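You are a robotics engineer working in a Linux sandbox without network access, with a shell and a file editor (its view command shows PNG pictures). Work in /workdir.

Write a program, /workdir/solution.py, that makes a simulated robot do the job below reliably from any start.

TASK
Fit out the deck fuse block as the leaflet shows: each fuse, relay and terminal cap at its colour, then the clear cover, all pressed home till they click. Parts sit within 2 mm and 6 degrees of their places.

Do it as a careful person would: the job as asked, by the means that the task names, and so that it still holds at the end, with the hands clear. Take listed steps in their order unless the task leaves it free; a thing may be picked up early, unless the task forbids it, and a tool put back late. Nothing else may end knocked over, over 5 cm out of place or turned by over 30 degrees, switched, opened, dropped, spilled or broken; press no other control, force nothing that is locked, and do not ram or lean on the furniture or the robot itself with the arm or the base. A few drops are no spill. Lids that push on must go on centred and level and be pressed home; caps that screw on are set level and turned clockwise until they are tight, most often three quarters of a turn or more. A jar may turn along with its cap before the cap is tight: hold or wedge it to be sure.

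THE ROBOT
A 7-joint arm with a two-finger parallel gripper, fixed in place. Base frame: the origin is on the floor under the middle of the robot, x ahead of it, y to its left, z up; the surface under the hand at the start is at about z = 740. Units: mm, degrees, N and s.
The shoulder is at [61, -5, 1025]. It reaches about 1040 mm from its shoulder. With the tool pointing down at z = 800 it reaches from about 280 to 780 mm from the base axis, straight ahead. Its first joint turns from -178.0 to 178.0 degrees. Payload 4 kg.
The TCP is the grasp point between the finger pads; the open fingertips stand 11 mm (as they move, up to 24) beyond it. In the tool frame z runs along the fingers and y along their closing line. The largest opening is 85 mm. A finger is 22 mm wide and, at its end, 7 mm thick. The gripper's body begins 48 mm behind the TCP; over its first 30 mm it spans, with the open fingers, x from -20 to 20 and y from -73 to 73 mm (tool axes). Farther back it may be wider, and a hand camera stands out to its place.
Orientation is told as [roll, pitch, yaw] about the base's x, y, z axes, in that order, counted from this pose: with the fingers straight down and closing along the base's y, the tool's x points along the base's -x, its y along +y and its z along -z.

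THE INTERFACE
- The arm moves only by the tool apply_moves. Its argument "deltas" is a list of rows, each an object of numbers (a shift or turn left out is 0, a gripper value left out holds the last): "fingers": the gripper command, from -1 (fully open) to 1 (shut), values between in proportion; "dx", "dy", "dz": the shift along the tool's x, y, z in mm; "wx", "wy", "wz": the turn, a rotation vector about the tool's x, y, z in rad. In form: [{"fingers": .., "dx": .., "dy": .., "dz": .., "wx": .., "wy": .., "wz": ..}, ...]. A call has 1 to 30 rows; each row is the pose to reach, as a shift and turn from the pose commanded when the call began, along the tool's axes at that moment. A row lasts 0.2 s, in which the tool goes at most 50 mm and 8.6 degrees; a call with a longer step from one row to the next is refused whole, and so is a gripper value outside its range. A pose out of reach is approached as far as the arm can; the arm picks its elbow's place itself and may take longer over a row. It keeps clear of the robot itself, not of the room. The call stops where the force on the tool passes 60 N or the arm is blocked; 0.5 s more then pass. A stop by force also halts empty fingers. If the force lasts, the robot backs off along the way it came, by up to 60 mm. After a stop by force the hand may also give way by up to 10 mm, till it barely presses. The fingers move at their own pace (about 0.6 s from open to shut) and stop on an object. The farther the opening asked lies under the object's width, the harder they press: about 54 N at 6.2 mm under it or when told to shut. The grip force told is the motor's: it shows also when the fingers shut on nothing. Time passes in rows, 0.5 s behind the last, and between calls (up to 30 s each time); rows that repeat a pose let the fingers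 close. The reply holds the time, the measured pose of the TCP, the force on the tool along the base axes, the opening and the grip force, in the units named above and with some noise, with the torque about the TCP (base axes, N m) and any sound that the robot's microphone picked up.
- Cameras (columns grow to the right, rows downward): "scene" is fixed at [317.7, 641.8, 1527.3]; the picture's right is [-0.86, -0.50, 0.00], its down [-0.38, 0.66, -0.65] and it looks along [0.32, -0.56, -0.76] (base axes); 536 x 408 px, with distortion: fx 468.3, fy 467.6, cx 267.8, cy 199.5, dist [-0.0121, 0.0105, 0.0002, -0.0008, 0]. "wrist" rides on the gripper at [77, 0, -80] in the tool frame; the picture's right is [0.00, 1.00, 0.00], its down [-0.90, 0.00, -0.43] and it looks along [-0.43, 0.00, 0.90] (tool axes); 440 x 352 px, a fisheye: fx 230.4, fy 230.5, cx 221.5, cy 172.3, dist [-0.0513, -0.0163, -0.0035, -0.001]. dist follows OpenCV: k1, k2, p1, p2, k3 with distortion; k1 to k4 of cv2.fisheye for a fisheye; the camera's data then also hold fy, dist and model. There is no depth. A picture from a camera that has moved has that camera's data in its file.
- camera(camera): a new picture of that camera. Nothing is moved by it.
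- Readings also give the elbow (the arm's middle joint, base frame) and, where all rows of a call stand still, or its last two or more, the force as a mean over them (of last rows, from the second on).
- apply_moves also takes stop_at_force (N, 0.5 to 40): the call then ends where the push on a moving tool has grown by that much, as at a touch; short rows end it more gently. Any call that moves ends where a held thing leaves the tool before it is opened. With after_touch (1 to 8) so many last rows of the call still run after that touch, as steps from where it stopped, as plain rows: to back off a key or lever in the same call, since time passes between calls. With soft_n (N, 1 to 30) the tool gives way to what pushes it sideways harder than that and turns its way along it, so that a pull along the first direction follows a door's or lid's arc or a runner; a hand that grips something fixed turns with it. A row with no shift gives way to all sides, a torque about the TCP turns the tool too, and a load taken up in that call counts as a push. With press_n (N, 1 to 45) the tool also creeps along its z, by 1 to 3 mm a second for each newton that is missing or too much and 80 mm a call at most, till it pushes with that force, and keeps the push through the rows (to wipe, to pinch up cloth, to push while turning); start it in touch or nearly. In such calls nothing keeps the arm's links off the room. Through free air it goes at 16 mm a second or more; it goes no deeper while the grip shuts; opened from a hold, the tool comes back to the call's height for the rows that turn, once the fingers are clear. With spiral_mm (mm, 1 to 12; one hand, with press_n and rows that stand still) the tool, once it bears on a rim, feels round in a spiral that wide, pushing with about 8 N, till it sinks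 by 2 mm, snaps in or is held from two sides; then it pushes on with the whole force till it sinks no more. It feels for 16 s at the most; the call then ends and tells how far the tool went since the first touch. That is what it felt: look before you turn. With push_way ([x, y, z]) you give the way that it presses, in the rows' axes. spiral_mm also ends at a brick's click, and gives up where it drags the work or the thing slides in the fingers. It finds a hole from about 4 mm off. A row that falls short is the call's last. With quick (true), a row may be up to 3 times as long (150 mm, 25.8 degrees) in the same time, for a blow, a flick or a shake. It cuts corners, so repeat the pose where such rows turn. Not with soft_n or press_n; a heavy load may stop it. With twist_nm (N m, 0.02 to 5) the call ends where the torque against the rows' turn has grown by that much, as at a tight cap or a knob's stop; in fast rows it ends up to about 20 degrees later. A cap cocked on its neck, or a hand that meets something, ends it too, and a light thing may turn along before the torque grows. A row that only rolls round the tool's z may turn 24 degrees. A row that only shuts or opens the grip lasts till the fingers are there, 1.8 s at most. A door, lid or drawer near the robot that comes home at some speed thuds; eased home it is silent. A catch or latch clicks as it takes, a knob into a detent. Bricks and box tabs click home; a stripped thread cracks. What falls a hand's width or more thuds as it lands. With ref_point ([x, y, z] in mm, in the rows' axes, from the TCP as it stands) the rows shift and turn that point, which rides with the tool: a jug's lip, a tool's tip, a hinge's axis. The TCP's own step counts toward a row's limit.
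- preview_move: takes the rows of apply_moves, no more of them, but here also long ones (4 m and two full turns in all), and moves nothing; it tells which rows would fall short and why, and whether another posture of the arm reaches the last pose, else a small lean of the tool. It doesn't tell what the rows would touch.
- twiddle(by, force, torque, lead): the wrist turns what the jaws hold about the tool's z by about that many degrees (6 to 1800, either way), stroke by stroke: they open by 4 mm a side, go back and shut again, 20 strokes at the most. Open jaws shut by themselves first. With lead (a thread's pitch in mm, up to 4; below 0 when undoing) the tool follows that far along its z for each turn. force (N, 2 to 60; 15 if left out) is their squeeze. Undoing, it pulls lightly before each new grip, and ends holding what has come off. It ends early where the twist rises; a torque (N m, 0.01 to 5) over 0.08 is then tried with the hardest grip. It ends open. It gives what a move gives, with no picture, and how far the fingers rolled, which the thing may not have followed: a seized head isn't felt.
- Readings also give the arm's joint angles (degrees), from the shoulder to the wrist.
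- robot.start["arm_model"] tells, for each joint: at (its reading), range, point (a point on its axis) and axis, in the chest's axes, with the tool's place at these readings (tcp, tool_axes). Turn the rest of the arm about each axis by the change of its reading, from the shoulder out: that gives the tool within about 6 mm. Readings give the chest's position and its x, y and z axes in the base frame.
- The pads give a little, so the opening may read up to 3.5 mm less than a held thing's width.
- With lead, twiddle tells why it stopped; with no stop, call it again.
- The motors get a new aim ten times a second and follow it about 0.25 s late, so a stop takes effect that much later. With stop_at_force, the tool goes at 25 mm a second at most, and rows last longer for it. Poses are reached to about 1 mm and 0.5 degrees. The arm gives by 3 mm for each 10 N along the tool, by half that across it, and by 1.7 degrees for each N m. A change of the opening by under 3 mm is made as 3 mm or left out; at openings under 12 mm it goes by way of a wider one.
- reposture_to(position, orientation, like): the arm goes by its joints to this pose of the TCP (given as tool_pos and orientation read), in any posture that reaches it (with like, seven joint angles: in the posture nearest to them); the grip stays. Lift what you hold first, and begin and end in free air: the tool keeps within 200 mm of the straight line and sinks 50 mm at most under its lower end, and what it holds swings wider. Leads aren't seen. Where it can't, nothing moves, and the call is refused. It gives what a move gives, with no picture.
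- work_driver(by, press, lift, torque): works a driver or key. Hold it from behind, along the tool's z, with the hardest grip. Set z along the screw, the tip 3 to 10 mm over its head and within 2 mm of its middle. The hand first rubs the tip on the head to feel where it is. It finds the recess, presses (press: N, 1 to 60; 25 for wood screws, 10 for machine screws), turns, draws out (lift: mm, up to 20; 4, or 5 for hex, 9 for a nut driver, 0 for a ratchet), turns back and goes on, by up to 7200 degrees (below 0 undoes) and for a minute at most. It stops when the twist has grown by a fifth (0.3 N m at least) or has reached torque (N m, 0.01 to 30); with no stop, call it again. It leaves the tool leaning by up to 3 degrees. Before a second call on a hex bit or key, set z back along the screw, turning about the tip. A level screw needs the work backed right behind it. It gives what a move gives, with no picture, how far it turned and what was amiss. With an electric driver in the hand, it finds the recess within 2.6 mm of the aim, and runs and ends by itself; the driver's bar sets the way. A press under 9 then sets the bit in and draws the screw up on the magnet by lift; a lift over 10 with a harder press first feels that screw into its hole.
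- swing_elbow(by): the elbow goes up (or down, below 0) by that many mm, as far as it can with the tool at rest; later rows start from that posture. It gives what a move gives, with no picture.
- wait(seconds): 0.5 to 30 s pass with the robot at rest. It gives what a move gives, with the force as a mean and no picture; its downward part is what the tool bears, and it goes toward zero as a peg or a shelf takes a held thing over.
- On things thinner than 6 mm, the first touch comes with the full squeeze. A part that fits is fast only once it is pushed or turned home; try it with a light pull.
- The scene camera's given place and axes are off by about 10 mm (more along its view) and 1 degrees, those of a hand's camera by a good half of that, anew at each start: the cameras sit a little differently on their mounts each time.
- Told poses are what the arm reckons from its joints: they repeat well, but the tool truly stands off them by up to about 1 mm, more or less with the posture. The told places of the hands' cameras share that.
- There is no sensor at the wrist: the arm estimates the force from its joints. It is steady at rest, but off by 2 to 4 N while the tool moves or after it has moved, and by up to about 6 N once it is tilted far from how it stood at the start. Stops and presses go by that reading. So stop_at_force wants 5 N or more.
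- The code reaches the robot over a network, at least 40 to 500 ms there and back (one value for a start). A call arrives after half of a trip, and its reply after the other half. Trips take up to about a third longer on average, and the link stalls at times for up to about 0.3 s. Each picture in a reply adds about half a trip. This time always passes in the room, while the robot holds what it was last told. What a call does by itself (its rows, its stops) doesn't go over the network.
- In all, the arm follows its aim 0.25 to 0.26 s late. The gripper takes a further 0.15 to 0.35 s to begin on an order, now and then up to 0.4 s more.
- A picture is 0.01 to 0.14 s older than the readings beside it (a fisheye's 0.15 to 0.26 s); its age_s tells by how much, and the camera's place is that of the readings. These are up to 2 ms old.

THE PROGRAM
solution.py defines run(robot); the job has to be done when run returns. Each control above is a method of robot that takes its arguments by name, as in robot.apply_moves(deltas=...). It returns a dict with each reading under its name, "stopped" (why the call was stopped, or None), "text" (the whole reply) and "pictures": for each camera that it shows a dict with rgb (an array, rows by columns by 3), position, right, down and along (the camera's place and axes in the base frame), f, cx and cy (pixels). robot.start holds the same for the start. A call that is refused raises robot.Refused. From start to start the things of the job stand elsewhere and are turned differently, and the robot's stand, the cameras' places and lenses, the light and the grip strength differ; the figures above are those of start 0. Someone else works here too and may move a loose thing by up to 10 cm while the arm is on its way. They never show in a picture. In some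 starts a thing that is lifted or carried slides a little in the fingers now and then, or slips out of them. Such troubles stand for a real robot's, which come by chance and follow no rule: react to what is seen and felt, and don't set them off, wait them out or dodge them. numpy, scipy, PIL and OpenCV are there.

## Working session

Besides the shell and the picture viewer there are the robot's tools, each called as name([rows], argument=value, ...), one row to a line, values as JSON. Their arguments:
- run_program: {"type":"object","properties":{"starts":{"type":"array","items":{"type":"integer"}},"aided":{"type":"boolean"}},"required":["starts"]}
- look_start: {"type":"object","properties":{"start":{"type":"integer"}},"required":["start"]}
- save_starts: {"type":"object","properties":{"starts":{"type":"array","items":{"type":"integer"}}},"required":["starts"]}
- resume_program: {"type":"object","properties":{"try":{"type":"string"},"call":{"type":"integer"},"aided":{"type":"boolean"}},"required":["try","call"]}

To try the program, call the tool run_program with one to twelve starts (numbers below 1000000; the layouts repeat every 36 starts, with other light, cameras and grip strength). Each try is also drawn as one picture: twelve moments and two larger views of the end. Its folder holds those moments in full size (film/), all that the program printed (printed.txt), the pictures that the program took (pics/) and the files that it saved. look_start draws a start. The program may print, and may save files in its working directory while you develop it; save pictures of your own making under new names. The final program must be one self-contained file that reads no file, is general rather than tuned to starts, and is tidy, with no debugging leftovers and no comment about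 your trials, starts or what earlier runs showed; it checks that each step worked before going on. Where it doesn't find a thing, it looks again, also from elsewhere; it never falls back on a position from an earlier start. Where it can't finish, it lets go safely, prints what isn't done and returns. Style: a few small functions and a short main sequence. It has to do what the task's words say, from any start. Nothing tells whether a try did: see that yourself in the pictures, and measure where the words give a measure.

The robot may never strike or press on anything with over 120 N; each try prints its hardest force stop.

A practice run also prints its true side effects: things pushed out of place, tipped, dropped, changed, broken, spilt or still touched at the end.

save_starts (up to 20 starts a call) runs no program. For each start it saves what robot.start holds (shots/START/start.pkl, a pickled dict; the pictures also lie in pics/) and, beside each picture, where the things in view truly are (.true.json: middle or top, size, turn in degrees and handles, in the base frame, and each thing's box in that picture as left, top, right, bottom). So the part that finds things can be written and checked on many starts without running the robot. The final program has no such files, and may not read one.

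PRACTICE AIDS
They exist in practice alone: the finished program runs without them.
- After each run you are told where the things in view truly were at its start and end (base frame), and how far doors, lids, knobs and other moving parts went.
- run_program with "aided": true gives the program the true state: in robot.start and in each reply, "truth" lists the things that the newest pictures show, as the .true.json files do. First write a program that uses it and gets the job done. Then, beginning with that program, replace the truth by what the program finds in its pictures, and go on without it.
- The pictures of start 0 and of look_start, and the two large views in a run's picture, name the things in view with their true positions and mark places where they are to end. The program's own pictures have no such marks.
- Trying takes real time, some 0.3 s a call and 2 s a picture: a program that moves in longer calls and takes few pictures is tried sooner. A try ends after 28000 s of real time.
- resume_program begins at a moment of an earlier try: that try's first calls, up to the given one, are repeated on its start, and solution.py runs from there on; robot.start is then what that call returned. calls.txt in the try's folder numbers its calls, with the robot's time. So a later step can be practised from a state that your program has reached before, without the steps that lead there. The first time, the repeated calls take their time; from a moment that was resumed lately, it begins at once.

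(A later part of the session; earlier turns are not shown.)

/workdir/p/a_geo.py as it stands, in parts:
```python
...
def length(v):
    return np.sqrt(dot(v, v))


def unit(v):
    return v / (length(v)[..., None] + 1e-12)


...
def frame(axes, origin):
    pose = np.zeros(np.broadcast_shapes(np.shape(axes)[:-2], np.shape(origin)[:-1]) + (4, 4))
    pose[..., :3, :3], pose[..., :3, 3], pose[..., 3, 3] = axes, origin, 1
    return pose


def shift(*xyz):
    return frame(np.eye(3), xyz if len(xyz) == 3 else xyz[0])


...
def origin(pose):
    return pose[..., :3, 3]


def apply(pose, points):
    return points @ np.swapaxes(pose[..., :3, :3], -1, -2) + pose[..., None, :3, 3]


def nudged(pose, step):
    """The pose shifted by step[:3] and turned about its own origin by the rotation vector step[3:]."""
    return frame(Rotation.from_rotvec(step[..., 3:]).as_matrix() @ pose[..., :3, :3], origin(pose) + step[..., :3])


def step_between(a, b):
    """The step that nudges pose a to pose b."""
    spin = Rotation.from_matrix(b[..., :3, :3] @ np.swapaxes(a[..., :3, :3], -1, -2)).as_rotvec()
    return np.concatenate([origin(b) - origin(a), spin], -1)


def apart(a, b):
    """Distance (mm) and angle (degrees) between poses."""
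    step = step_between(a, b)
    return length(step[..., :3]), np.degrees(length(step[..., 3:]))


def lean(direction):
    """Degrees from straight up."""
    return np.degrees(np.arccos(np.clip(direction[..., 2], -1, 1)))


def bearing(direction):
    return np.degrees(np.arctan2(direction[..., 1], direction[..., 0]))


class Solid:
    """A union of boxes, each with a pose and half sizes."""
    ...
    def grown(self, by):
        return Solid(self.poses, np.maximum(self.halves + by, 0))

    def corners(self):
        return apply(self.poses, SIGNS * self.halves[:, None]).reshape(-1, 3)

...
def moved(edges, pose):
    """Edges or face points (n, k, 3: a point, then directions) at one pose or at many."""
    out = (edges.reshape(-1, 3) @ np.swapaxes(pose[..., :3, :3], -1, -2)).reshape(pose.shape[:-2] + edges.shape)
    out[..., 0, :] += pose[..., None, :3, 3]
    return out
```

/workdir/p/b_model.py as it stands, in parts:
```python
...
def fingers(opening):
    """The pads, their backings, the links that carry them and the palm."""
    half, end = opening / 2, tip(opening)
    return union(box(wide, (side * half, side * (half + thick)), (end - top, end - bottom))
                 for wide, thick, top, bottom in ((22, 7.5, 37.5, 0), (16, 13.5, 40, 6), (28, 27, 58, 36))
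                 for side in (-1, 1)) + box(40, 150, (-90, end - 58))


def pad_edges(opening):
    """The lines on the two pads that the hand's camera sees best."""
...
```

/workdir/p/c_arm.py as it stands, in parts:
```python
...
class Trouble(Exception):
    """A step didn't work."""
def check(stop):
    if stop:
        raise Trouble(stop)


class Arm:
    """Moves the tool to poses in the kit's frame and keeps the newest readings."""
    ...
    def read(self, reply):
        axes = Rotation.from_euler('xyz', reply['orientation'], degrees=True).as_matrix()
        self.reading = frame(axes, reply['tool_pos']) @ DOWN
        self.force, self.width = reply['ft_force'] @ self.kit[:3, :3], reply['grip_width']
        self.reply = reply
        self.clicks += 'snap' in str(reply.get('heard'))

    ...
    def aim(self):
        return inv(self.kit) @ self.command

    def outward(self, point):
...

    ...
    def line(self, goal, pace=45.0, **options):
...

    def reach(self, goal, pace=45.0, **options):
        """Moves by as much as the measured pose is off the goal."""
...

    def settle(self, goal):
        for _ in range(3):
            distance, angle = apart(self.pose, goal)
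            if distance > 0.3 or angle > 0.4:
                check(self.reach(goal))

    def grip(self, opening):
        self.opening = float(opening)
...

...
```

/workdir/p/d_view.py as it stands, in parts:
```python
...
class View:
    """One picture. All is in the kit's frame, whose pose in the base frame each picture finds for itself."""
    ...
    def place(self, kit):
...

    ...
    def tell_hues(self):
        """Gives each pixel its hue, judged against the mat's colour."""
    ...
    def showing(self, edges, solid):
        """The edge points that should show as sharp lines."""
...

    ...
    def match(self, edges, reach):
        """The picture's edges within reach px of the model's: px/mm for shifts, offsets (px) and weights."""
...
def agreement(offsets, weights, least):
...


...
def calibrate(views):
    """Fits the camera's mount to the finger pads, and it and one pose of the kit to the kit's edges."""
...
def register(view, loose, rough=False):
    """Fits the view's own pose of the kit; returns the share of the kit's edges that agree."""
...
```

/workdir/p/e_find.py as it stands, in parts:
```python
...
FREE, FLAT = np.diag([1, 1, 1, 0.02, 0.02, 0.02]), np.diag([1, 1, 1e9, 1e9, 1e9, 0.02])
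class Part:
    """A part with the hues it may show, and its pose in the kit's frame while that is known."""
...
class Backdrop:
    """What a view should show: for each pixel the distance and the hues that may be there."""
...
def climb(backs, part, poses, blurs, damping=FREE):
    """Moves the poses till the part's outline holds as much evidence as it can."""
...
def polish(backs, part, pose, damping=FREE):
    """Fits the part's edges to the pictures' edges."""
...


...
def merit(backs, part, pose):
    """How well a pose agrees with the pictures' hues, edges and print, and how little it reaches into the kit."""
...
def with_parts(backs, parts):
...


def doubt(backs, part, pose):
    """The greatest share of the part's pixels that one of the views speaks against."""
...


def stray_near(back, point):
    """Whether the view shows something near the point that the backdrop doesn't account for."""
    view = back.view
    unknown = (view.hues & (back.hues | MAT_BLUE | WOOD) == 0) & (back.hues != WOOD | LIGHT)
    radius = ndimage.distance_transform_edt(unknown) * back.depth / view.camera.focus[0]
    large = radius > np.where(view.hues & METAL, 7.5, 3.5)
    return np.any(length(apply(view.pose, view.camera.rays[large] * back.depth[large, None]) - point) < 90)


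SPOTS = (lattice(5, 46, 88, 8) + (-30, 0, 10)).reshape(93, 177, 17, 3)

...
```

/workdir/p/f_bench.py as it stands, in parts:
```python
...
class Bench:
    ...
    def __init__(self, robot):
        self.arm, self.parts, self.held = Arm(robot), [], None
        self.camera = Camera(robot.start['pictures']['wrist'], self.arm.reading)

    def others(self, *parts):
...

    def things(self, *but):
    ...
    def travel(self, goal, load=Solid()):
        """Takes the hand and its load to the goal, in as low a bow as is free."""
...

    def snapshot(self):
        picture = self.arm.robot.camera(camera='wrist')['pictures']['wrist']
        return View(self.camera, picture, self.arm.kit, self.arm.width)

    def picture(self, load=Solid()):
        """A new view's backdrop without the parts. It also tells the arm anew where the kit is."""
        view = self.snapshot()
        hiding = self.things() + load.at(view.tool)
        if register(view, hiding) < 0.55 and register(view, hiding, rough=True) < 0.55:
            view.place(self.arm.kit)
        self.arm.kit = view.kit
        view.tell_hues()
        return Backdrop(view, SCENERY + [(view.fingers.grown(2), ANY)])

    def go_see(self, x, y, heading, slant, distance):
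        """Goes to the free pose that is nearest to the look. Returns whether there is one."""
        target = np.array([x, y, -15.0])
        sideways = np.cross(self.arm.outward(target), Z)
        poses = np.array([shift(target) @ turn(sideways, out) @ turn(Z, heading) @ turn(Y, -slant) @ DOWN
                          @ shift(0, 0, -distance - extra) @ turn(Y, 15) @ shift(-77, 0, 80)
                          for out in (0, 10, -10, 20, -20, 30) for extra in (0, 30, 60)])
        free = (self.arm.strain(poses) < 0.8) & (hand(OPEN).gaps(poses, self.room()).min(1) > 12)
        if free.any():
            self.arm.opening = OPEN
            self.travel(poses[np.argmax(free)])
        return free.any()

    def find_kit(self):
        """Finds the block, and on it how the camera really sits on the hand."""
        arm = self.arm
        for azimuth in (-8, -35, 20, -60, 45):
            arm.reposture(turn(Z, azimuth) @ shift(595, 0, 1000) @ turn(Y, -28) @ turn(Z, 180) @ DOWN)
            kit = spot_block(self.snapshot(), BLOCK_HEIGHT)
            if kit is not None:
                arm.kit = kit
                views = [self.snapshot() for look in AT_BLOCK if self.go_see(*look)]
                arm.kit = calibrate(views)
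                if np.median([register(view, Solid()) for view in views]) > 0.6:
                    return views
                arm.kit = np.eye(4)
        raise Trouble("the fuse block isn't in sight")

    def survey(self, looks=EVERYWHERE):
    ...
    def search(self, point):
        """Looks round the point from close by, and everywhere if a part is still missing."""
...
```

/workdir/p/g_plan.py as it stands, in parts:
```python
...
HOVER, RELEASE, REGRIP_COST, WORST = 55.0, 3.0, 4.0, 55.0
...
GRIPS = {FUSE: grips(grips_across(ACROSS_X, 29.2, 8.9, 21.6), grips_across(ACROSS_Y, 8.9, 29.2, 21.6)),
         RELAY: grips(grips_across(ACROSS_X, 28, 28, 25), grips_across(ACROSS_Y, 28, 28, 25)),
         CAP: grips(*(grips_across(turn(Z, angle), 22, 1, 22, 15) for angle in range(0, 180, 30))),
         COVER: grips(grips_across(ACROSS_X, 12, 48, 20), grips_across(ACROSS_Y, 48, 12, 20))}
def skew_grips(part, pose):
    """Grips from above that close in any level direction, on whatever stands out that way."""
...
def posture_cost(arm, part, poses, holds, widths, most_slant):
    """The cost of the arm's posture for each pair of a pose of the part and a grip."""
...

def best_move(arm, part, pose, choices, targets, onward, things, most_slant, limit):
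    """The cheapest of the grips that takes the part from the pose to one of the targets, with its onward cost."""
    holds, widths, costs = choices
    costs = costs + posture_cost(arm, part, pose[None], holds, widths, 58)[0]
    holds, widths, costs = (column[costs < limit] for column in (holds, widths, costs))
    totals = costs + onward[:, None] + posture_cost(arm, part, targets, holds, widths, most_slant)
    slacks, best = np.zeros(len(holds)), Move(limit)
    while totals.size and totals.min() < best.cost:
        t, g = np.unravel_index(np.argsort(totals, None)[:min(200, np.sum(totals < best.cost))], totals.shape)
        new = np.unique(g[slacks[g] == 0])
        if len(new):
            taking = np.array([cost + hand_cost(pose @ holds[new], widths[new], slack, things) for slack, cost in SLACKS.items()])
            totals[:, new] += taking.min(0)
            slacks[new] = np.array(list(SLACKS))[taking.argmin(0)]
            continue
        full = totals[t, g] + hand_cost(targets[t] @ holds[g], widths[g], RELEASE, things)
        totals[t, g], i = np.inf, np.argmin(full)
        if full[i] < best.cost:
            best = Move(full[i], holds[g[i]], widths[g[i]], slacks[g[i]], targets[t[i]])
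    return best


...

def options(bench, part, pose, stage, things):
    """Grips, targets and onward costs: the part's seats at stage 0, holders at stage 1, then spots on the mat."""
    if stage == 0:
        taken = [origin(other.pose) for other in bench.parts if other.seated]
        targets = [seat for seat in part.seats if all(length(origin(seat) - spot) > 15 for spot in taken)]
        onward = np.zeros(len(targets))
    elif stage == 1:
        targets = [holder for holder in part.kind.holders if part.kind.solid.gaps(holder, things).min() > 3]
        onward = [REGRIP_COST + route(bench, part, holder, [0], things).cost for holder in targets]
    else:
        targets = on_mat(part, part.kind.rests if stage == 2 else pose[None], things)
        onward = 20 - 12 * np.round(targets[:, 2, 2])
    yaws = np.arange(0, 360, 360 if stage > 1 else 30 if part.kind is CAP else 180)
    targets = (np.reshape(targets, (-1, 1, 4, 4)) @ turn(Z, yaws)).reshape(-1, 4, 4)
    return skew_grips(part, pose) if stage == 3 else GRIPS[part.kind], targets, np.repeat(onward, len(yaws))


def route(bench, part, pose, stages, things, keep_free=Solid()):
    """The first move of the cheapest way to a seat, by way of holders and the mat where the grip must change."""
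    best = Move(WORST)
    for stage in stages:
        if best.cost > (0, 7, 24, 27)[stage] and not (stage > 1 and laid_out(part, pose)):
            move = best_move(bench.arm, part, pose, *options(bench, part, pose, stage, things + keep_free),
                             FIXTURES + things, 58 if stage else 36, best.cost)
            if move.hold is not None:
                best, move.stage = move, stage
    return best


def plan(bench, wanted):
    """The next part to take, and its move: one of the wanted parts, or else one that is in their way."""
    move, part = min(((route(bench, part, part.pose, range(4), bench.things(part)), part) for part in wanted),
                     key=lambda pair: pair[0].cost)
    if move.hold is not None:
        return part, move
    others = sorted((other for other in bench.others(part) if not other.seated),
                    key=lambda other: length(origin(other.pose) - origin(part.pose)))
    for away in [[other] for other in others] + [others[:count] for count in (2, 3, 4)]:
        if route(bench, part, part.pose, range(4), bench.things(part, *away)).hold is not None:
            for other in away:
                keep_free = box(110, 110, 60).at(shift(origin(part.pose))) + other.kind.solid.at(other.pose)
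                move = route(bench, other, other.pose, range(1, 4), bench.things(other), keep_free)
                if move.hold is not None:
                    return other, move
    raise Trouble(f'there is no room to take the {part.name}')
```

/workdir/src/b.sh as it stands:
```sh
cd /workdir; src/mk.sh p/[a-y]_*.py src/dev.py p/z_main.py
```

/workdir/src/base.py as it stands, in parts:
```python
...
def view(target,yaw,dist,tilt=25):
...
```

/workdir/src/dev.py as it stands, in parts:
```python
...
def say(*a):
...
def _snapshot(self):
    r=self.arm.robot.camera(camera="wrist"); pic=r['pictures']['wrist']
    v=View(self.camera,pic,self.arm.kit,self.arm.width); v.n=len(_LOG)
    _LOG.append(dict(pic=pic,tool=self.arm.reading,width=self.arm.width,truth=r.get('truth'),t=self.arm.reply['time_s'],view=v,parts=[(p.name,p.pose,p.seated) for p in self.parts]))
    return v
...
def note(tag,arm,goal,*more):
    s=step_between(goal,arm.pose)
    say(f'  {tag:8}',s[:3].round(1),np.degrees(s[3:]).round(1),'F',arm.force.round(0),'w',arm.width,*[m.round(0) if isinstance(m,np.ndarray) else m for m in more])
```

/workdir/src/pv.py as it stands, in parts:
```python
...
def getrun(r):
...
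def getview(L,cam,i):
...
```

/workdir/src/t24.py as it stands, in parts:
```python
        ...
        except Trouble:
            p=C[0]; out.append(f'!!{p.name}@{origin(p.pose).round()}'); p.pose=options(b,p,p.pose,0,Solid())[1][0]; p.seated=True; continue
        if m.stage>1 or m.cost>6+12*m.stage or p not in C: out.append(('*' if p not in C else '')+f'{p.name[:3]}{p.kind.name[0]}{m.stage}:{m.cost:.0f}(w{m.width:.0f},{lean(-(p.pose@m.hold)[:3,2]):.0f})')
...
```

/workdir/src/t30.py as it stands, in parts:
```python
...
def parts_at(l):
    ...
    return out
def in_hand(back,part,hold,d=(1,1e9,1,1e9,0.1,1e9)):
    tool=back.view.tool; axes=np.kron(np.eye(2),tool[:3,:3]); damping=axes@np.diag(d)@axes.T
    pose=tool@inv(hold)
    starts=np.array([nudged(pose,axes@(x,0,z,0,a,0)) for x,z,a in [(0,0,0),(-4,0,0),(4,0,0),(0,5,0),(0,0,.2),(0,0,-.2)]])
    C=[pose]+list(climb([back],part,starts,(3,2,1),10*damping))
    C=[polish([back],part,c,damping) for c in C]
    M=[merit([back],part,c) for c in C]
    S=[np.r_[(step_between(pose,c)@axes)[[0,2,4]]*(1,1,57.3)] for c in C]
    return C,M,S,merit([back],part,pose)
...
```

```bash
cd /workdir/src; grep -A7 "pic 49" ../runs/016_start9/dev.txt | cut -c1-220; cat > t31.py <<'E'
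from pv import *
D,L,cam=getrun('016_start9')
for i in (48,49,50,51,52,53,56,57):
    l=L[i]; print(i,origin(l['kit']).round(1),origin(l['tool']).round(1),[(np.array(t['centre'])-[625,-105,773],t['yaw'],t['tilt']) for t in l['truth'] if 'green' in t['name']])
E
OMP_NUM_THREADS=1 python t31.py;  SC=1.4 COLS=2 python pv.py 016_start9:50,51
```

```text
== green fuse [-145.     40.    -19.45] stage 1 cost 13.23 w 29.2 4.5 slants 45.0 45.0 [-45.  335.    0.3] t 486.8 pic 49
confirm [-0.23  1.94  0.39] 0.05 0.05 732.33 792.48 False
  near     [-0.5 -0.7  0.5] [-0.3 -0.3  0.2] F [ 1. -2.  1.] w 38.2
  settled  [-0.1  0.  -0.4] [ 0.2 -0.1  0.2] F [ 1. -1.  2.] w 38.2
  at       [ 0.2  0.1 -0.1] [-0.3 -0.3  0.2] F [ 1. -2. -1.] w 38.2 None
  shut     [ 0.1  0.2 -0. ] [-0.6  0.1  0.1] F [ 0. -2. -0.] w 29.2
  above    [ 0.1 -0.  -0.4] [ 0.1 -0.1 -0.2] F [ 1.  0. -2.] w 29.2
  down     [-0.   0.2 13.6] [-0.2 -0.  -0. ] F [ 1.  0. -1.] w 29.2 [ 0. -0.  1.] stopped in row 4: the force on the tool changed by as much as was asked; the commanded pose now lies on the row's line, as far along as th
48 [ 627.8 -105.2  774.1] [480.9 -69.4 831.5] [(array([-79., 290., -14.]), 153.0, 72), (array([-147.,   36.,   35.]), 23.0, 90)]
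49 [ 626.5 -105.8  774.2] [483.7  -7.8 814. ] [(array([-79., 290., -14.]), 154.0, 72), (array([-144.,   35.,  -20.]), -1.0, 90)]
50 [ 628.6 -105.5  774. ] [586.  208.5 846.9] [(array([-79., 290., -14.]), 155.0, 71), (array([-41., 335.,  48.]), -91.0, 0)]
51 [ 624.9 -104.5  774.4] [585.5 229.1 850.6] [(array([-79., 290., -14.]), 156.0, 71), (array([-45., 335.,  -6.]), -90.0, 0)]
52 [ 626.9 -103.8  774.3] [600.2  -5.7 874.1] [(array([-79., 290., -14.]), 164.0, 68), (array([-30.,  99.,  72.]), -90.0, 0)]
53 [ 626.9 -104.8  774.3] [535.6 140.5 830.6] [(array([-79., 290., -14.]), 164.0, 68), (array([-42., 100.,  18.]), -90.0, 0)]
56 [ 627.4 -105.2  773.8] [584.7 208.1 846.2] [(array([-42., 334.,  50.]), 90.0, 1), (array([-41., 100.,  18.]), -90.0, 0)]
57 [ 626.3 -103.1  774.6] [583.5 229.7 849.5] [(array([-45., 335.,  -6.]), 90.0, 0), (array([-41., 100.,  18.]), -90.0, 0)]
```

View /workdir/v/a.png

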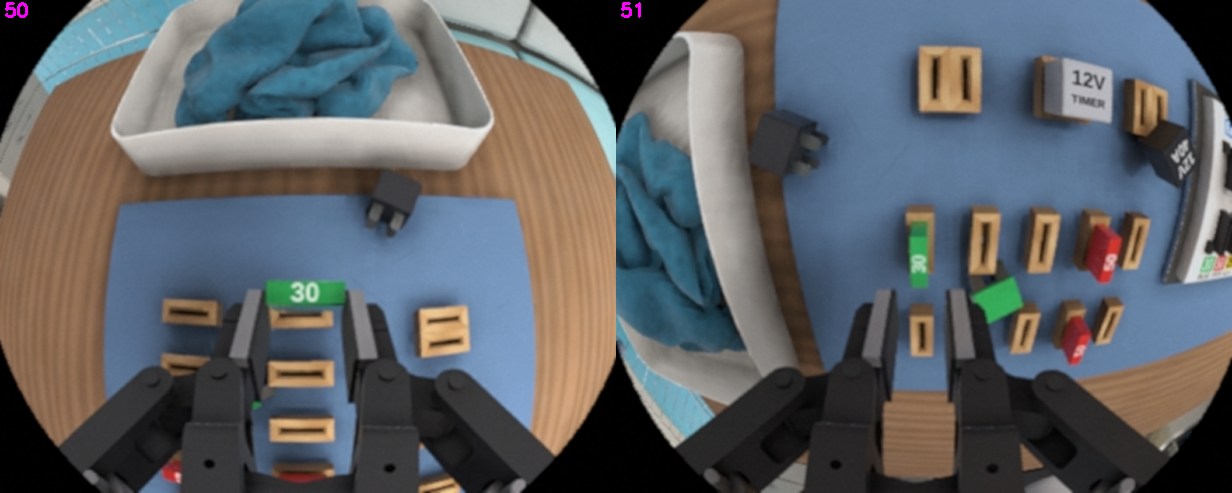

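```bash
cd /workdir/src; cat > t31.py <<'E'
from pv import *
for r,k in (('016_start9',9),):
    D,L,cam=getrun(r); s=step_between(cam.told_mount,cam.mount); print(s[:3],np.degrees(s[3:]))
    T=shift(*ORG[k],773)
    for i in list(range(1,7))+list(range(27,66)):
        l=L[i]; p=origin(inv(T)@l['tool'])*(1,1,0); e=apply(l['kit'],p[None])[0]-apply(T,p[None])[0]
        v=getview(L,cam,i); E=v.showing(KIT_EDGES,KIT); g,o,w=v.match(E,1.25); po=v.match(moved(pad_edges(v.opening),v.tool),2)
        print(i,p[:2].round(),'head',bearing(l['tool'][:3,0]).round(),'sl',lean(-l['tool'][:3,2]).round(),e.round(1),bearing(l['kit'][:3,0]).round(2),len(E),agreement(o,w,40).round(2))
E
OMP_NUM_THREADS=1 python t31.py
```

```text
[-0.26  2.97  5.33] [ 0.35 -0.34 -0.05]
1 [-52.   3.] head 0.0 sl 15.0 [2.3 0.3 1.7] -0.21 702 0.81
2 [-60.  -2.] head -2.0 sl 20.0 [ 2.1 -0.3  1.3] -0.2 640 0.74
3 [ 2. 56.] head -90.0 sl 10.0 [2.3 0.7 1.5] -0.05 593 0.76
4 [ 16. -21.] head -120.0 sl 0.0 [2.3 0.7 1.7] 0.01 494 0.81
5 [  2. -51.] head 90.0 sl 10.0 [1.5 0.2 1.4] -0.28 337 0.81
6 [17. 36.] head 120.0 sl 0.0 [ 1.  -0.   1.1] -0.28 504 0.78
27 [-43. 191.] head -0.0 sl 1.0 [1.6 1.  1.3] -0.28 705 0.71
28 [ 26. 100.] head -1.0 sl 1.0 [1.5 0.9 1.2] -0.24 782 0.74
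29 [-159.  184.] head 57.0 sl 0.0 [1.6 0.8 1.1] -0.32 377 0.73
30 [-145.   29.] head 90.0 sl 0.0 [ 1.3 -0.3  1.1] -0.34 394 0.65
31 [-143.   95.] head 89.0 sl 45.0 [ 1.6 -0.1  1.1] -0.28 204 0.61
32 [-42. 169.] head 90.0 sl 45.0 [ 1.2 -0.6  0.4] -0.18 331 0.82
33 [-42. 190.] head -0.0 sl 0.0 [2.1 0.9 1.1] -0.22 699 0.7
34 [-25.  25.] head -0.0 sl 0.0 [2.  0.8 1.3] -0.22 764 0.75
35 [-41. 334.] head -90.0 sl 1.0 [1.9 1.5 1.5] -0.09 266 0.72
36 [27. 76.] head -90.0 sl 0.0 [2.3 1.  1.7] -0.06 422 0.73
37 [-87. 366.] head 27.0 sl 0.0 [1.8 1.5 1.2] -0.34 290 0.71
38 [-144.   32.] head 90.0 sl 0.0 [1.2 0.3 1.8] -0.36 398 0.65
39 [-142.   96.] head 90.0 sl 45.0 [1.7 0.3 1.2] -0.32 209 0.6
40 [-41. 313.] head 90.0 sl 45.0 [ 1.7 -0.4  0.8] -0.31 95 0.85
41 [-43. 335.] head -90.0 sl 0.0 [1.9 1.8 1.8] -0.09 270 0.74
42 [-24.  52.] head 90.0 sl 0.0 [1.5 0.4 1.4] -0.29 405 0.74
43 [-42. 262.] head -90.0 sl 1.0 [2.1 1.6 1.5] -0.09 313 0.75
44 [-25.   2.] head 90.0 sl 0.0 [ 1.3 -0.   1.3] 0.0 409 0.73
45 [-112.  263.] head -90.0 sl 1.0 [2.3 1.5 1.5] -0.06 298 0.82
46 [29. 51.] head -90.0 sl 0.0 [2.4 1.1 1.3] -0.06 407 0.72
47 [-34. 378.] head 24.0 sl 0.0 [1.8 1.5 1.8] -0.32 244 0.75
48 [-144.   36.] head -91.0 sl 0.0 [3.1 1.  1.1] -0.47 377 0.67
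49 [-141.   97.] head 89.0 sl 45.0 [2.7 0.9 1.2] -0.68 209 0.62
50 [-39. 314.] head 89.0 sl 45.0 [ 5.2 -0.3  1. ] -0.3 94 0.52
51 [-40. 334.] head -0.0 sl 0.0 [4.7 1.  1.4] -0.82 373 0.66
52 [-25.  99.] head -1.0 sl 0.0 [2.2 1.2 1.3] -0.17 825 0.72
53 [-89. 246.] head -171.0 sl 32.0 [2.7 0.5 1.3] -0.18 277 0.74
54 [-142.   29.] head -90.0 sl 22.0 [2.5 0.2 0.9] -0.27 489 0.62
55 [-142.  -16.] head -90.0 sl 45.0 [ 2.4 -0.1  0.7] -0.27 229 0.68
56 [-40. 313.] head 90.0 sl 45.0 [ 3.4 -0.1  0.8] -0.18 93 0.65
57 [-42. 335.] head -90.0 sl 0.0 [1.7 1.9 1.6] -0.07 274 0.79
58 [27. 27.] head -90.0 sl 0.0 [2.6 1.3 1.5] 0.02 425 0.68
59 [-42. 228.] head -90.0 sl 1.0 [2.4 1.2 1.5] -0.06 317 0.81
60 [-24.  69.] head 90.0 sl 15.0 [1.4 0.6 1.4] -0.2 578 0.7
61 [-87.  75.] head -0.0 sl 20.0 [2.3 0.4 1.6] -0.19 744 0.78
62 [-47.  75.] head -0.0 sl 5.0 [1.9 0.9 1.3] -0.17 734 0.7
63 [-24.  83.] head -90.0 sl 15.0 [2.4 0.7 1.5] -0.05 629 0.68
64 [-112.  227.] head 90.0 sl 1.0 [1.7 1.1 1.4] -0.26 328 0.73
65 [27.  1.] head -90.0 sl 0.0 [2.2 1.1 1.7] -0.02 404 0.71
```

```bash
cd /workdir/src; python - <<'E'
s=open('t30.py').read()
s=s[:s.index("def in_hand")]+'''def in_hand(back,part,hold):
    tool=back.view.tool; pose=tool@inv(hold); axis=tool[:3,1]
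    across=unit(np.cross(axis,origin(pose)-back.view.eye))
    trials=[(merit([back],part,q)-3*s*s-RP*a*a,q) for s in range(-7,8) for a in (-15,-7,0,7,15) for q in [nudged(pose,np.r_[s*across,np.radians(a)*axis])]]
    free=np.array([np.r_[across,0,0,0],np.r_[0,0,0,axis]])
    damping=1e6*(np.eye(6)-free.T@free)+free.T@np.diag([1,0.5])@free
    return polish([back],part,max(trials,key=lambda t:t[0])[1],damping),across
RP=float(os.environ.get('RP',0.7))
if __name__=='__main__':
  rng=np.random.default_rng(0); A=[]
  for r in sys.argv[1:]:
    D,L,cam=getrun(r)
    for i,l in enumerate(L):
        if l['extra'] and l['extra'][2]<2:
            n,h,st=l['extra'][:3]; v=View(cam,l['pic'],l['kit'],l['width']+5); getview(L,cam,1).tell_hues(); v.tell_hues()
            P=parts_at(l); part=Part(KINDS[n.split()[1]],CN.get(n.split()[0],DARK))
            back,=with_parts([Backdrop(v,SCENERY+[(v.fingers.grown(2),ANY)])],P)
            pose=v.tool@inv(h); out=[]
            for x,z,a in ((0,0,0),(0,-4,0),(3,0,0),(0,0,10),(-2,-2,-10)):
                axes=np.kron(np.eye(2),v.tool[:3,:3]); q=nudged(pose,axes@(x,0,z,0,np.radians(a),0))
                f,ac=in_hand(back,part,inv(q)@v.tool); s=step_between(pose,f); out.append(f'{s[:3]@ac:5.1f}/{np.degrees(s[3:]@v.tool[:3,1]):3.0f}')
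            print(r[4:],i,n[:3],st,round(l['width']),' '.join(out))
'''
open('t30.py','w').write(s)
E
time OMP_NUM_THREADS=1 python t30.py 016_start9 016_start1 016_start5 016_start3
```

```text
start9 28 blu 0 9   0.1/ -0  -0.3/  7   0.1/  0  -0.8/  9   0.3/-10
start9 32 blu 1 29  -0.2/  0  -0.2/  0  -0.3/  0   0.2/  3   0.1/ -3
start9 34 blu 0 9   0.2/ -0   0.1/  0   0.1/ -0  -1.0/  9   0.1/-10
start9 36 yel 0 29  -0.0/  1  -0.2/  0  -0.0/  0  -0.1/  3   0.5/ -3
start9 40 yel 1 29   1.7/  7   1.5/  7   1.6/  7   2.2/ 10  -0.1/ -3
start9 42 yel 0 29  -0.1/  7   0.1/  7   0.0/  7  -0.9/ 10   0.0/ -3
start9 44 ora 0 29   0.5/  0   0.3/ -0   0.5/  0   0.5/  2   0.8/ -3
start9 46 ora 0 29   0.6/ -0   0.6/ -1   0.7/ -1   0.5/  3   0.5/ -3
start9 50 gre 1 29  -0.2/  0  -0.4/  0  -0.2/  0   0.3/  3  -0.6/ -3
start9 52 gre 0 9  -2.8/ -0  -2.3/ -0  -2.3/ -0  -3.0/  3  -2.4/-10
start9 56 gre 1 29   0.5/  0   0.4/  0   0.5/  0   1.0/  3   0.0/ -3
start9 58 gre 0 29   0.0/  1  -0.3/  0  -0.0/  0  -0.0/  3   0.3/ -2
start9 65 red 0 29   0.2/ -0  -0.6/ -0  -0.5/ -0   0.1/  3   0.1/ -3
start1 28 blu 0 9  -0.5/  1  -0.2/  1  -0.3/  1  -1.1/ 10  -3.5/-10
start1 30 blu 1 29  -1.2/ -1  -0.7/  1  -0.5/  1  -0.8/  3  -0.1/ -3
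start1 32 blu 0 9  -0.5/  1  -0.4/  1  -0.2/  1  -1.2/ 10  -0.2/-10
start1 34 yel 0 29  -0.4/ -0  -0.8/ -0  -0.5/ -0  -0.5/  2  -0.2/ -3
start5 28 blu 0 9  -0.5/  2   0.4/  0   0.3/  0  -0.7/ 10   0.2/-10
start3 28 blu 0 9  -0.3/  0  -0.0/  0  -0.1/ -0  -1.0/ 10  -0.0/-10
start3 34 blu 0 9  -0.7/  1  -1.1/ -0   0.1/ -0  -0.8/ 10  -0.0/-10
real	0m15.141s
user	0m15.035s
sys	0m0.096s
```

```bash
cd /workdir; python - <<'E'
s=open('p/f_bench.py').read()
s=s.replace("self.arm, self.parts, self.held = Arm(robot), [], None","self.arm, self.kit = Arm(robot), np.eye(4)\n        self.parts, self.held, self.misses = [], None, []")
old=s[s.index("    def snapshot"):s.index("    def go_see")]
new='''    def snapshot(self):
        picture = self.arm.robot.camera(camera='wrist')['pictures']['wrist']
        return View(self.camera, picture, self.kit, self.arm.width + 5 * bool(self.held))

    def picture(self, load=Solid()):
        """A new view's backdrop without the parts. It also tells the arm where the kit is, seen from there."""
        view = self.snapshot()
        hiding = self.things() + load.at(view.tool)
        trust = len(view.showing(KIT_EDGES, KIT + hiding)) / 2500
        if register(view, hiding) < 0.55:
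            view.place(self.kit)
            if trust > 0.08 and register(view, hiding, rough=True) > 0.6:
                trust = 1
            else:
                view.place(self.kit)
        self.kit, self.arm.kit = nudged(self.kit, trust * step_between(self.kit, view.kit)), view.kit
        view.tell_hues()
        return Backdrop(view, SCENERY + [(view.fingers.grown(2), ANY)])

'''
s=s.replace(old,new)
s=s.replace("                arm.kit = kit\n","                arm.kit = self.kit = kit\n").replace("                arm.kit = calibrate(views)","                arm.kit = self.kit = calibrate(views)").replace("                arm.kit = np.eye(4)\n","                arm.kit = self.kit = np.eye(4)\n")
open('p/f_bench.py','w').write(s)

s=open('p/e_find.py').read()
old=s[s.index("def stray_near"):s.index("SPOTS = (")]
new='''def refit(back, part):
    """The part's pose, shifted and turned on the level if one view from above speaks clearly for that."""
    if lean(unit(back.view.eye - origin(part.pose))) > 55:
        return part.pose
    poses = [polish([back], part, pose, FLAT) for pose in (part.pose, *climb([back], part, part.pose[None], (3, 2, 1), FLAT))]
    return max([part.pose] + poses, key=lambda pose: merit([back], part, pose) - 25 * apart(pose, part.pose)[0])


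def slide(back, part, hold):
    """How the held part is shifted from its place in the grip, as far as one view can tell: across the line of sight."""
    pose = back.view.tool @ inv(hold)
    across = unit(np.cross(back.view.tool[:3, 1], origin(pose) - back.view.eye))
    shifts = np.arange(-8, 8.1, 0.5)
    return across * shifts[np.argmax([merit([back], part, shift(by * across) @ pose) - 3 * by ** 2 for by in shifts])]


'''
s=s.replace(old,new)
open('p/e_find.py','w').write(s)

s=open('p/g_plan.py').read()
s=s.replace("def best_move(arm, part, pose,","def best_move(bench, part, pose,")
s=s.replace('''    costs = costs + posture_cost(arm, part, pose[None], holds, widths, 58)[0]
''','''    costs = costs + posture_cost(bench.arm, part, pose[None], holds, widths, 58)[0]
    for miss in inv(pose) @ np.reshape(bench.misses, (-1, 4, 4)):
        costs += 6 * (length(origin(holds) - origin(miss)) < 8) * (np.abs(holds[:, :3, 1] @ miss[:3, 1]) > 0.96)
''')
s=s.replace("posture_cost(arm, part, targets,","posture_cost(bench.arm, part, targets,").replace("best_move(bench.arm, part, pose,","best_move(bench, part, pose,")
s=s.replace("def options(bench, part, pose, stage, things):\n    \"\"\"Grips, targets and onward costs:","def places(bench, part, pose, stage, things):\n    \"\"\"Targets and their onward costs:")
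s=s.replace("    return skew_grips(part, pose) if stage == 3 else GRIPS[part.kind], targets, np.repeat","    return targets, np.repeat")
s=s.replace("def route(bench, part, pose, stages, things, keep_free=Solid()):","def route(bench, part, pose, stages, things, keep_free=Solid(), given=None):")
s=s.replace('''            move = best_move(bench, part, pose, *options(bench, part, pose, stage, things + keep_free),''','''            choices = given or (skew_grips(part, pose) if stage == 3 else GRIPS[part.kind])
            move = best_move(bench, part, pose, choices, *places(bench, part, pose, stage, things + keep_free),''')
s=s.replace("def plan(bench, wanted):",'''def reroute(bench, move, stages):
    """A move for the held part with the grip that it has."""
    part, given = bench.held, (move.hold[None], np.array([move.width]), np.zeros(1))
    pose = bench.arm.aim @ inv(move.hold)
    return route(bench, part, pose, stages, bench.things(), given=given)


def plan(bench, wanted):''')
open('p/g_plan.py','w').write(s)

s=open('p/c_arm.py').read()
s=s.replace('''        for _ in range(3):
            distance, angle = apart(self.pose, goal)
            if distance > 0.3 or angle > 0.4:''','''        for _ in range(2):
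            distance, angle = apart(self.pose, goal)
            if distance > 0.6 or angle > 0.6:''')
open('p/c_arm.py','w').write(s)

s=open('src/dev.py').read()
s=s.replace("v=View(self.camera,pic,self.arm.kit,self.arm.width)","v=View(self.camera,pic,self.kit,self.arm.width+5*bool(self.held))")
s=s.replace("'F',arm.force.round(0)","'lag',(origin(arm.pose)-origin(arm.aim)).round(1),'F',arm.force.round(0)")
s=s.replace("m.round(0) if isinstance(m,np.ndarray) else m for","m.round(0) if isinstance(m,np.ndarray) else m[:60] if isinstance(m,str) else m for")
open('src/dev.py','w').write(s)
E
sed -i 's/options(b,p,p.pose,0,Solid())\[1\]/places(b,p,p.pose,0,Solid())[0]/' src/t24.py
cat > p/h_work.py <<'E'
# ---------------------------------------------------------------- handling the parts

TOUCH, FIRM = 8.0, 45.0
# How far above its place a part first meets it.
ENTRY = {FUSE: 12.5, RELAY: 11.4, CAP: 18.0, COVER: 8.0}
# Where to feel for the opening: along the pads, then across them.
PROBES = np.array([(0, 0), (2.5, 0), (-2.5, 0), (0, 2.2), (0, -2.2), (5, 0), (-5, 0)])


def confirm(bench, part):
    """Looks at the part from where the hand is and sets its pose right. Returns how far off it was."""
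    back, = with_parts([bench.picture()], bench.others(part))
    before, part.pose = part.pose, refit(back, part)
    say('confirm', step_between(before, part.pose)[[0, 1, 5]] * (1, 1, 57.3), doubt([back], part, part.pose))
    if doubt([back], part, part.pose) > 0.3:
        raise Trouble(f"the {part.name} isn't where it was")
    return apart(before, part.pose)


def take(bench, part, move):
    """Grips the part and lifts it, unless it turns out to lie so that another grip may be better."""
    arm = bench.arm
    arm.opening = move.width + 2 * move.slack
    bench.travel(part.pose @ move.hold @ shift(0, 0, -HOVER))
    distance, angle = confirm(bench, part)
    if distance > 2.5 or angle > 8 and part.kind is not CAP:
        return False
    tool = part.pose @ move.hold
    bench.misses.append(tool)
    check(arm.reach(tool @ shift(0, 0, -26), 8))
    arm.settle(tool @ shift(0, 0, -26))
    stop = arm.reach(tool, 5, stop_at_force=TOUCH)
    note('at', arm, tool, stop)
    if apart(arm.pose, tool)[0] > 2.5:
        raise Trouble(f'the fingers met something at the {part.name}')
    move.hold = inv(part.pose) @ arm.pose
    arm.grip(0)
    note('shut', arm, tool)
    if not (15 < arm.width if move.stage == 3 else -3.5 < arm.width - move.width < 2.5):
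        raise Trouble(f"the {part.name} isn't between the fingers")
    bench.held = part
    check(arm.line(shift(20 * (part.pose[:3, 2] if part.pose[2, 2] > 0.9 else Z)) @ arm.aim, 6))
    note('lifted', arm, tool)
    check(arm.line(shift(20 * Z) @ arm.aim, 12))
    check_grip(bench)
    bench.misses.pop()
    return True


def check_grip(bench):
    if bench.arm.width < 5:
        raise Trouble(f'the {bench.held.name} has left the fingers')


def let_go(bench, pose):
    arm = bench.arm
    bench.held.pose, bench.held = pose, None
    arm.grip(arm.width + 2 * RELEASE)
    check(arm.line(arm.aim @ shift(0, 0, -HOVER), 10))


def press(arm, tool, idle):
    """Pushes down ever harder, till a click. The arm gives outward as it pushes, so the aim leads that way."""
    relaxed, clicks = arm.aim, arm.clicks
    for _ in range(9):
        missing = FIRM - (arm.force - idle)[2]
        if arm.clicks > clicks or missing < 2 or length((origin(arm.pose) - origin(tool))[:2]) > 2.5:
            break
        check(arm.line(shift(-0.6 * min(missing, 12) * (Z + 0.33 * arm.outward(origin(tool)))) @ arm.aim, 4))
        note('press', arm, tool, arm.clicks)
    height = (origin(arm.pose) - origin(tool))[2]
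    check(arm.line(relaxed, 8))
    return height


def enter(bench, part, move, slid):
    """Feels for the socket or holder with the held part. Returns the tool's pose for it and the force at rest."""
    arm, along = bench.arm, unit(np.cross(bench.arm.aim[:3, 1], Z))
    along *= np.sign(dot(along, -slid) + 1e-6)
    for probe in PROBES:
        tool = shift(probe @ [along, np.cross(Z, along)]) @ move.target @ move.hold
        above = shift(0, 0, ENTRY[part.kind] + 4 + max(-3 * slid[2], 0)) @ tool
        check(arm.reach(above, 10))
        arm.settle(above)
        idle = arm.force
        note('above', arm, above, probe)
        check(arm.reach(shift(0, 0, 2) @ tool, 4))
        note('down', arm, tool, arm.clicks)
        check_grip(bench)
        if (origin(arm.pose) - origin(tool))[2] < ENTRY[part.kind] - 2.5 + max(-2.5 * slid[2], 0):
            return tool, idle
        check(arm.line(above, 8))
    return None, None


def press_on_top(bench, part, seat):
    """Presses a part home with the shut fingertips. Returns whether it went all the way."""
    arm = bench.arm
    tool = frame(arm.aim[:3, :3], origin(seat) + Z * (part.kind.body.corners()[:, 2].max() + 0.3)) @ shift(0, 0, -tip(0))
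    check(arm.reach(shift(0, 0, 35) @ tool, 10))
    arm.grip(0)
    arm.settle(shift(0, 0, 35) @ tool)
    idle, clicks = arm.force, arm.clicks
    check(arm.reach(tool, 4))
    height = press(arm, tool, idle)
    check(arm.line(shift(0, 0, HOVER) @ arm.aim, 10))
    return arm.clicks > clicks or height < 1.5


def put(bench, part, move):
    arm = bench.arm
    load = part.kind.solid.at(inv(move.hold))
    bench.travel(shift(0, 0, HOVER) @ move.target @ move.hold, load)
    check_grip(bench)
    back, = with_parts([bench.picture(load)], bench.others())
    back.view.extra = part.name, move.hold, move.stage
    if move.stage > 1:
        check(arm.reach(shift(0, 0, 20) @ move.target @ move.hold, 10))
        stop = arm.reach(shift(0, 0, -1) @ move.target @ move.hold, 4, stop_at_force=TOUCH)
        note('down', arm, move.target @ move.hold, stop)
        let_go(bench, move.target if move.stage == 2 else None)
        return move.stage == 2 and confirm(bench, part)
    slid, clicks = slide(back, part, move.hold), arm.clicks
    say('slid', slid)
    tool, idle = enter(bench, part, move, slid)
    if tool is None:
        raise Trouble(f"the {part.name} doesn't go in")
    if move.stage == 0 and arm.clicks == clicks:
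        press(arm, tool, idle)
    let_go(bench, move.target)
    part.seated = move.stage == 0 and (arm.clicks > clicks or press_on_top(bench, part, move.target))
    if move.stage == 0 and not part.seated:
        raise Trouble(f"the {part.name} doesn't click home")


def recover(bench, move):
    """Sets down what the hand still holds, and takes the open hand out of the way."""
    arm, part = bench.arm, bench.held
    if part and arm.width > 5:
        arm.line(shift(0, 0, 40) @ arm.pose, 8)
        move = reroute(bench, move, [2, 3])
        if move.hold is not None and arm.width > 5:
            try:
                return put(bench, part, move)
            except Trouble:
                pass
    if bench.held:
        bench.held.pose, bench.held = None, None
    if arm.opening == 0:
        arm.grip(arm.width + 12)
    arm.line(arm.pose @ shift(0, 0, -30), 10)


def fit_out(bench, wanted):
    for _ in range(20):
        left = [part for part in wanted if not part.seated]
        if not left:
            return
        if all(part.pose is None for part in left):
            bench.survey()
            continue
        part, move = plan(bench, [part for part in left if part.pose is not None])
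        say('\n==', part.name, origin(part.pose).round(), 'st', move.stage, 'cost', round(move.cost), 'w', move.width, move.slack, 'sl', round(lean(-(part.pose @ move.hold)[:3, 2])), round(lean(-(move.target @ move.hold)[:3, 2])), origin(move.target).round(), 't', round(bench.arm.reply['time_s']), 'pic', len(_LOG))
        try:
            if take(bench, part, move):
                put(bench, part, move)
            if part.pose is None:
                bench.search(origin(move.target))
        except Trouble as trouble:
            say('TROUBLE', trouble)
            recover(bench, move)
            bench.search(apply(bench.arm.pose, 60 * Z[None])[0])
            say('missing', [p.name for p in bench.parts if p.pose is None])
    raise Trouble(f"the {wanted[0].name} isn't seated")
E
src/b.sh
```

```text
(no output)
```

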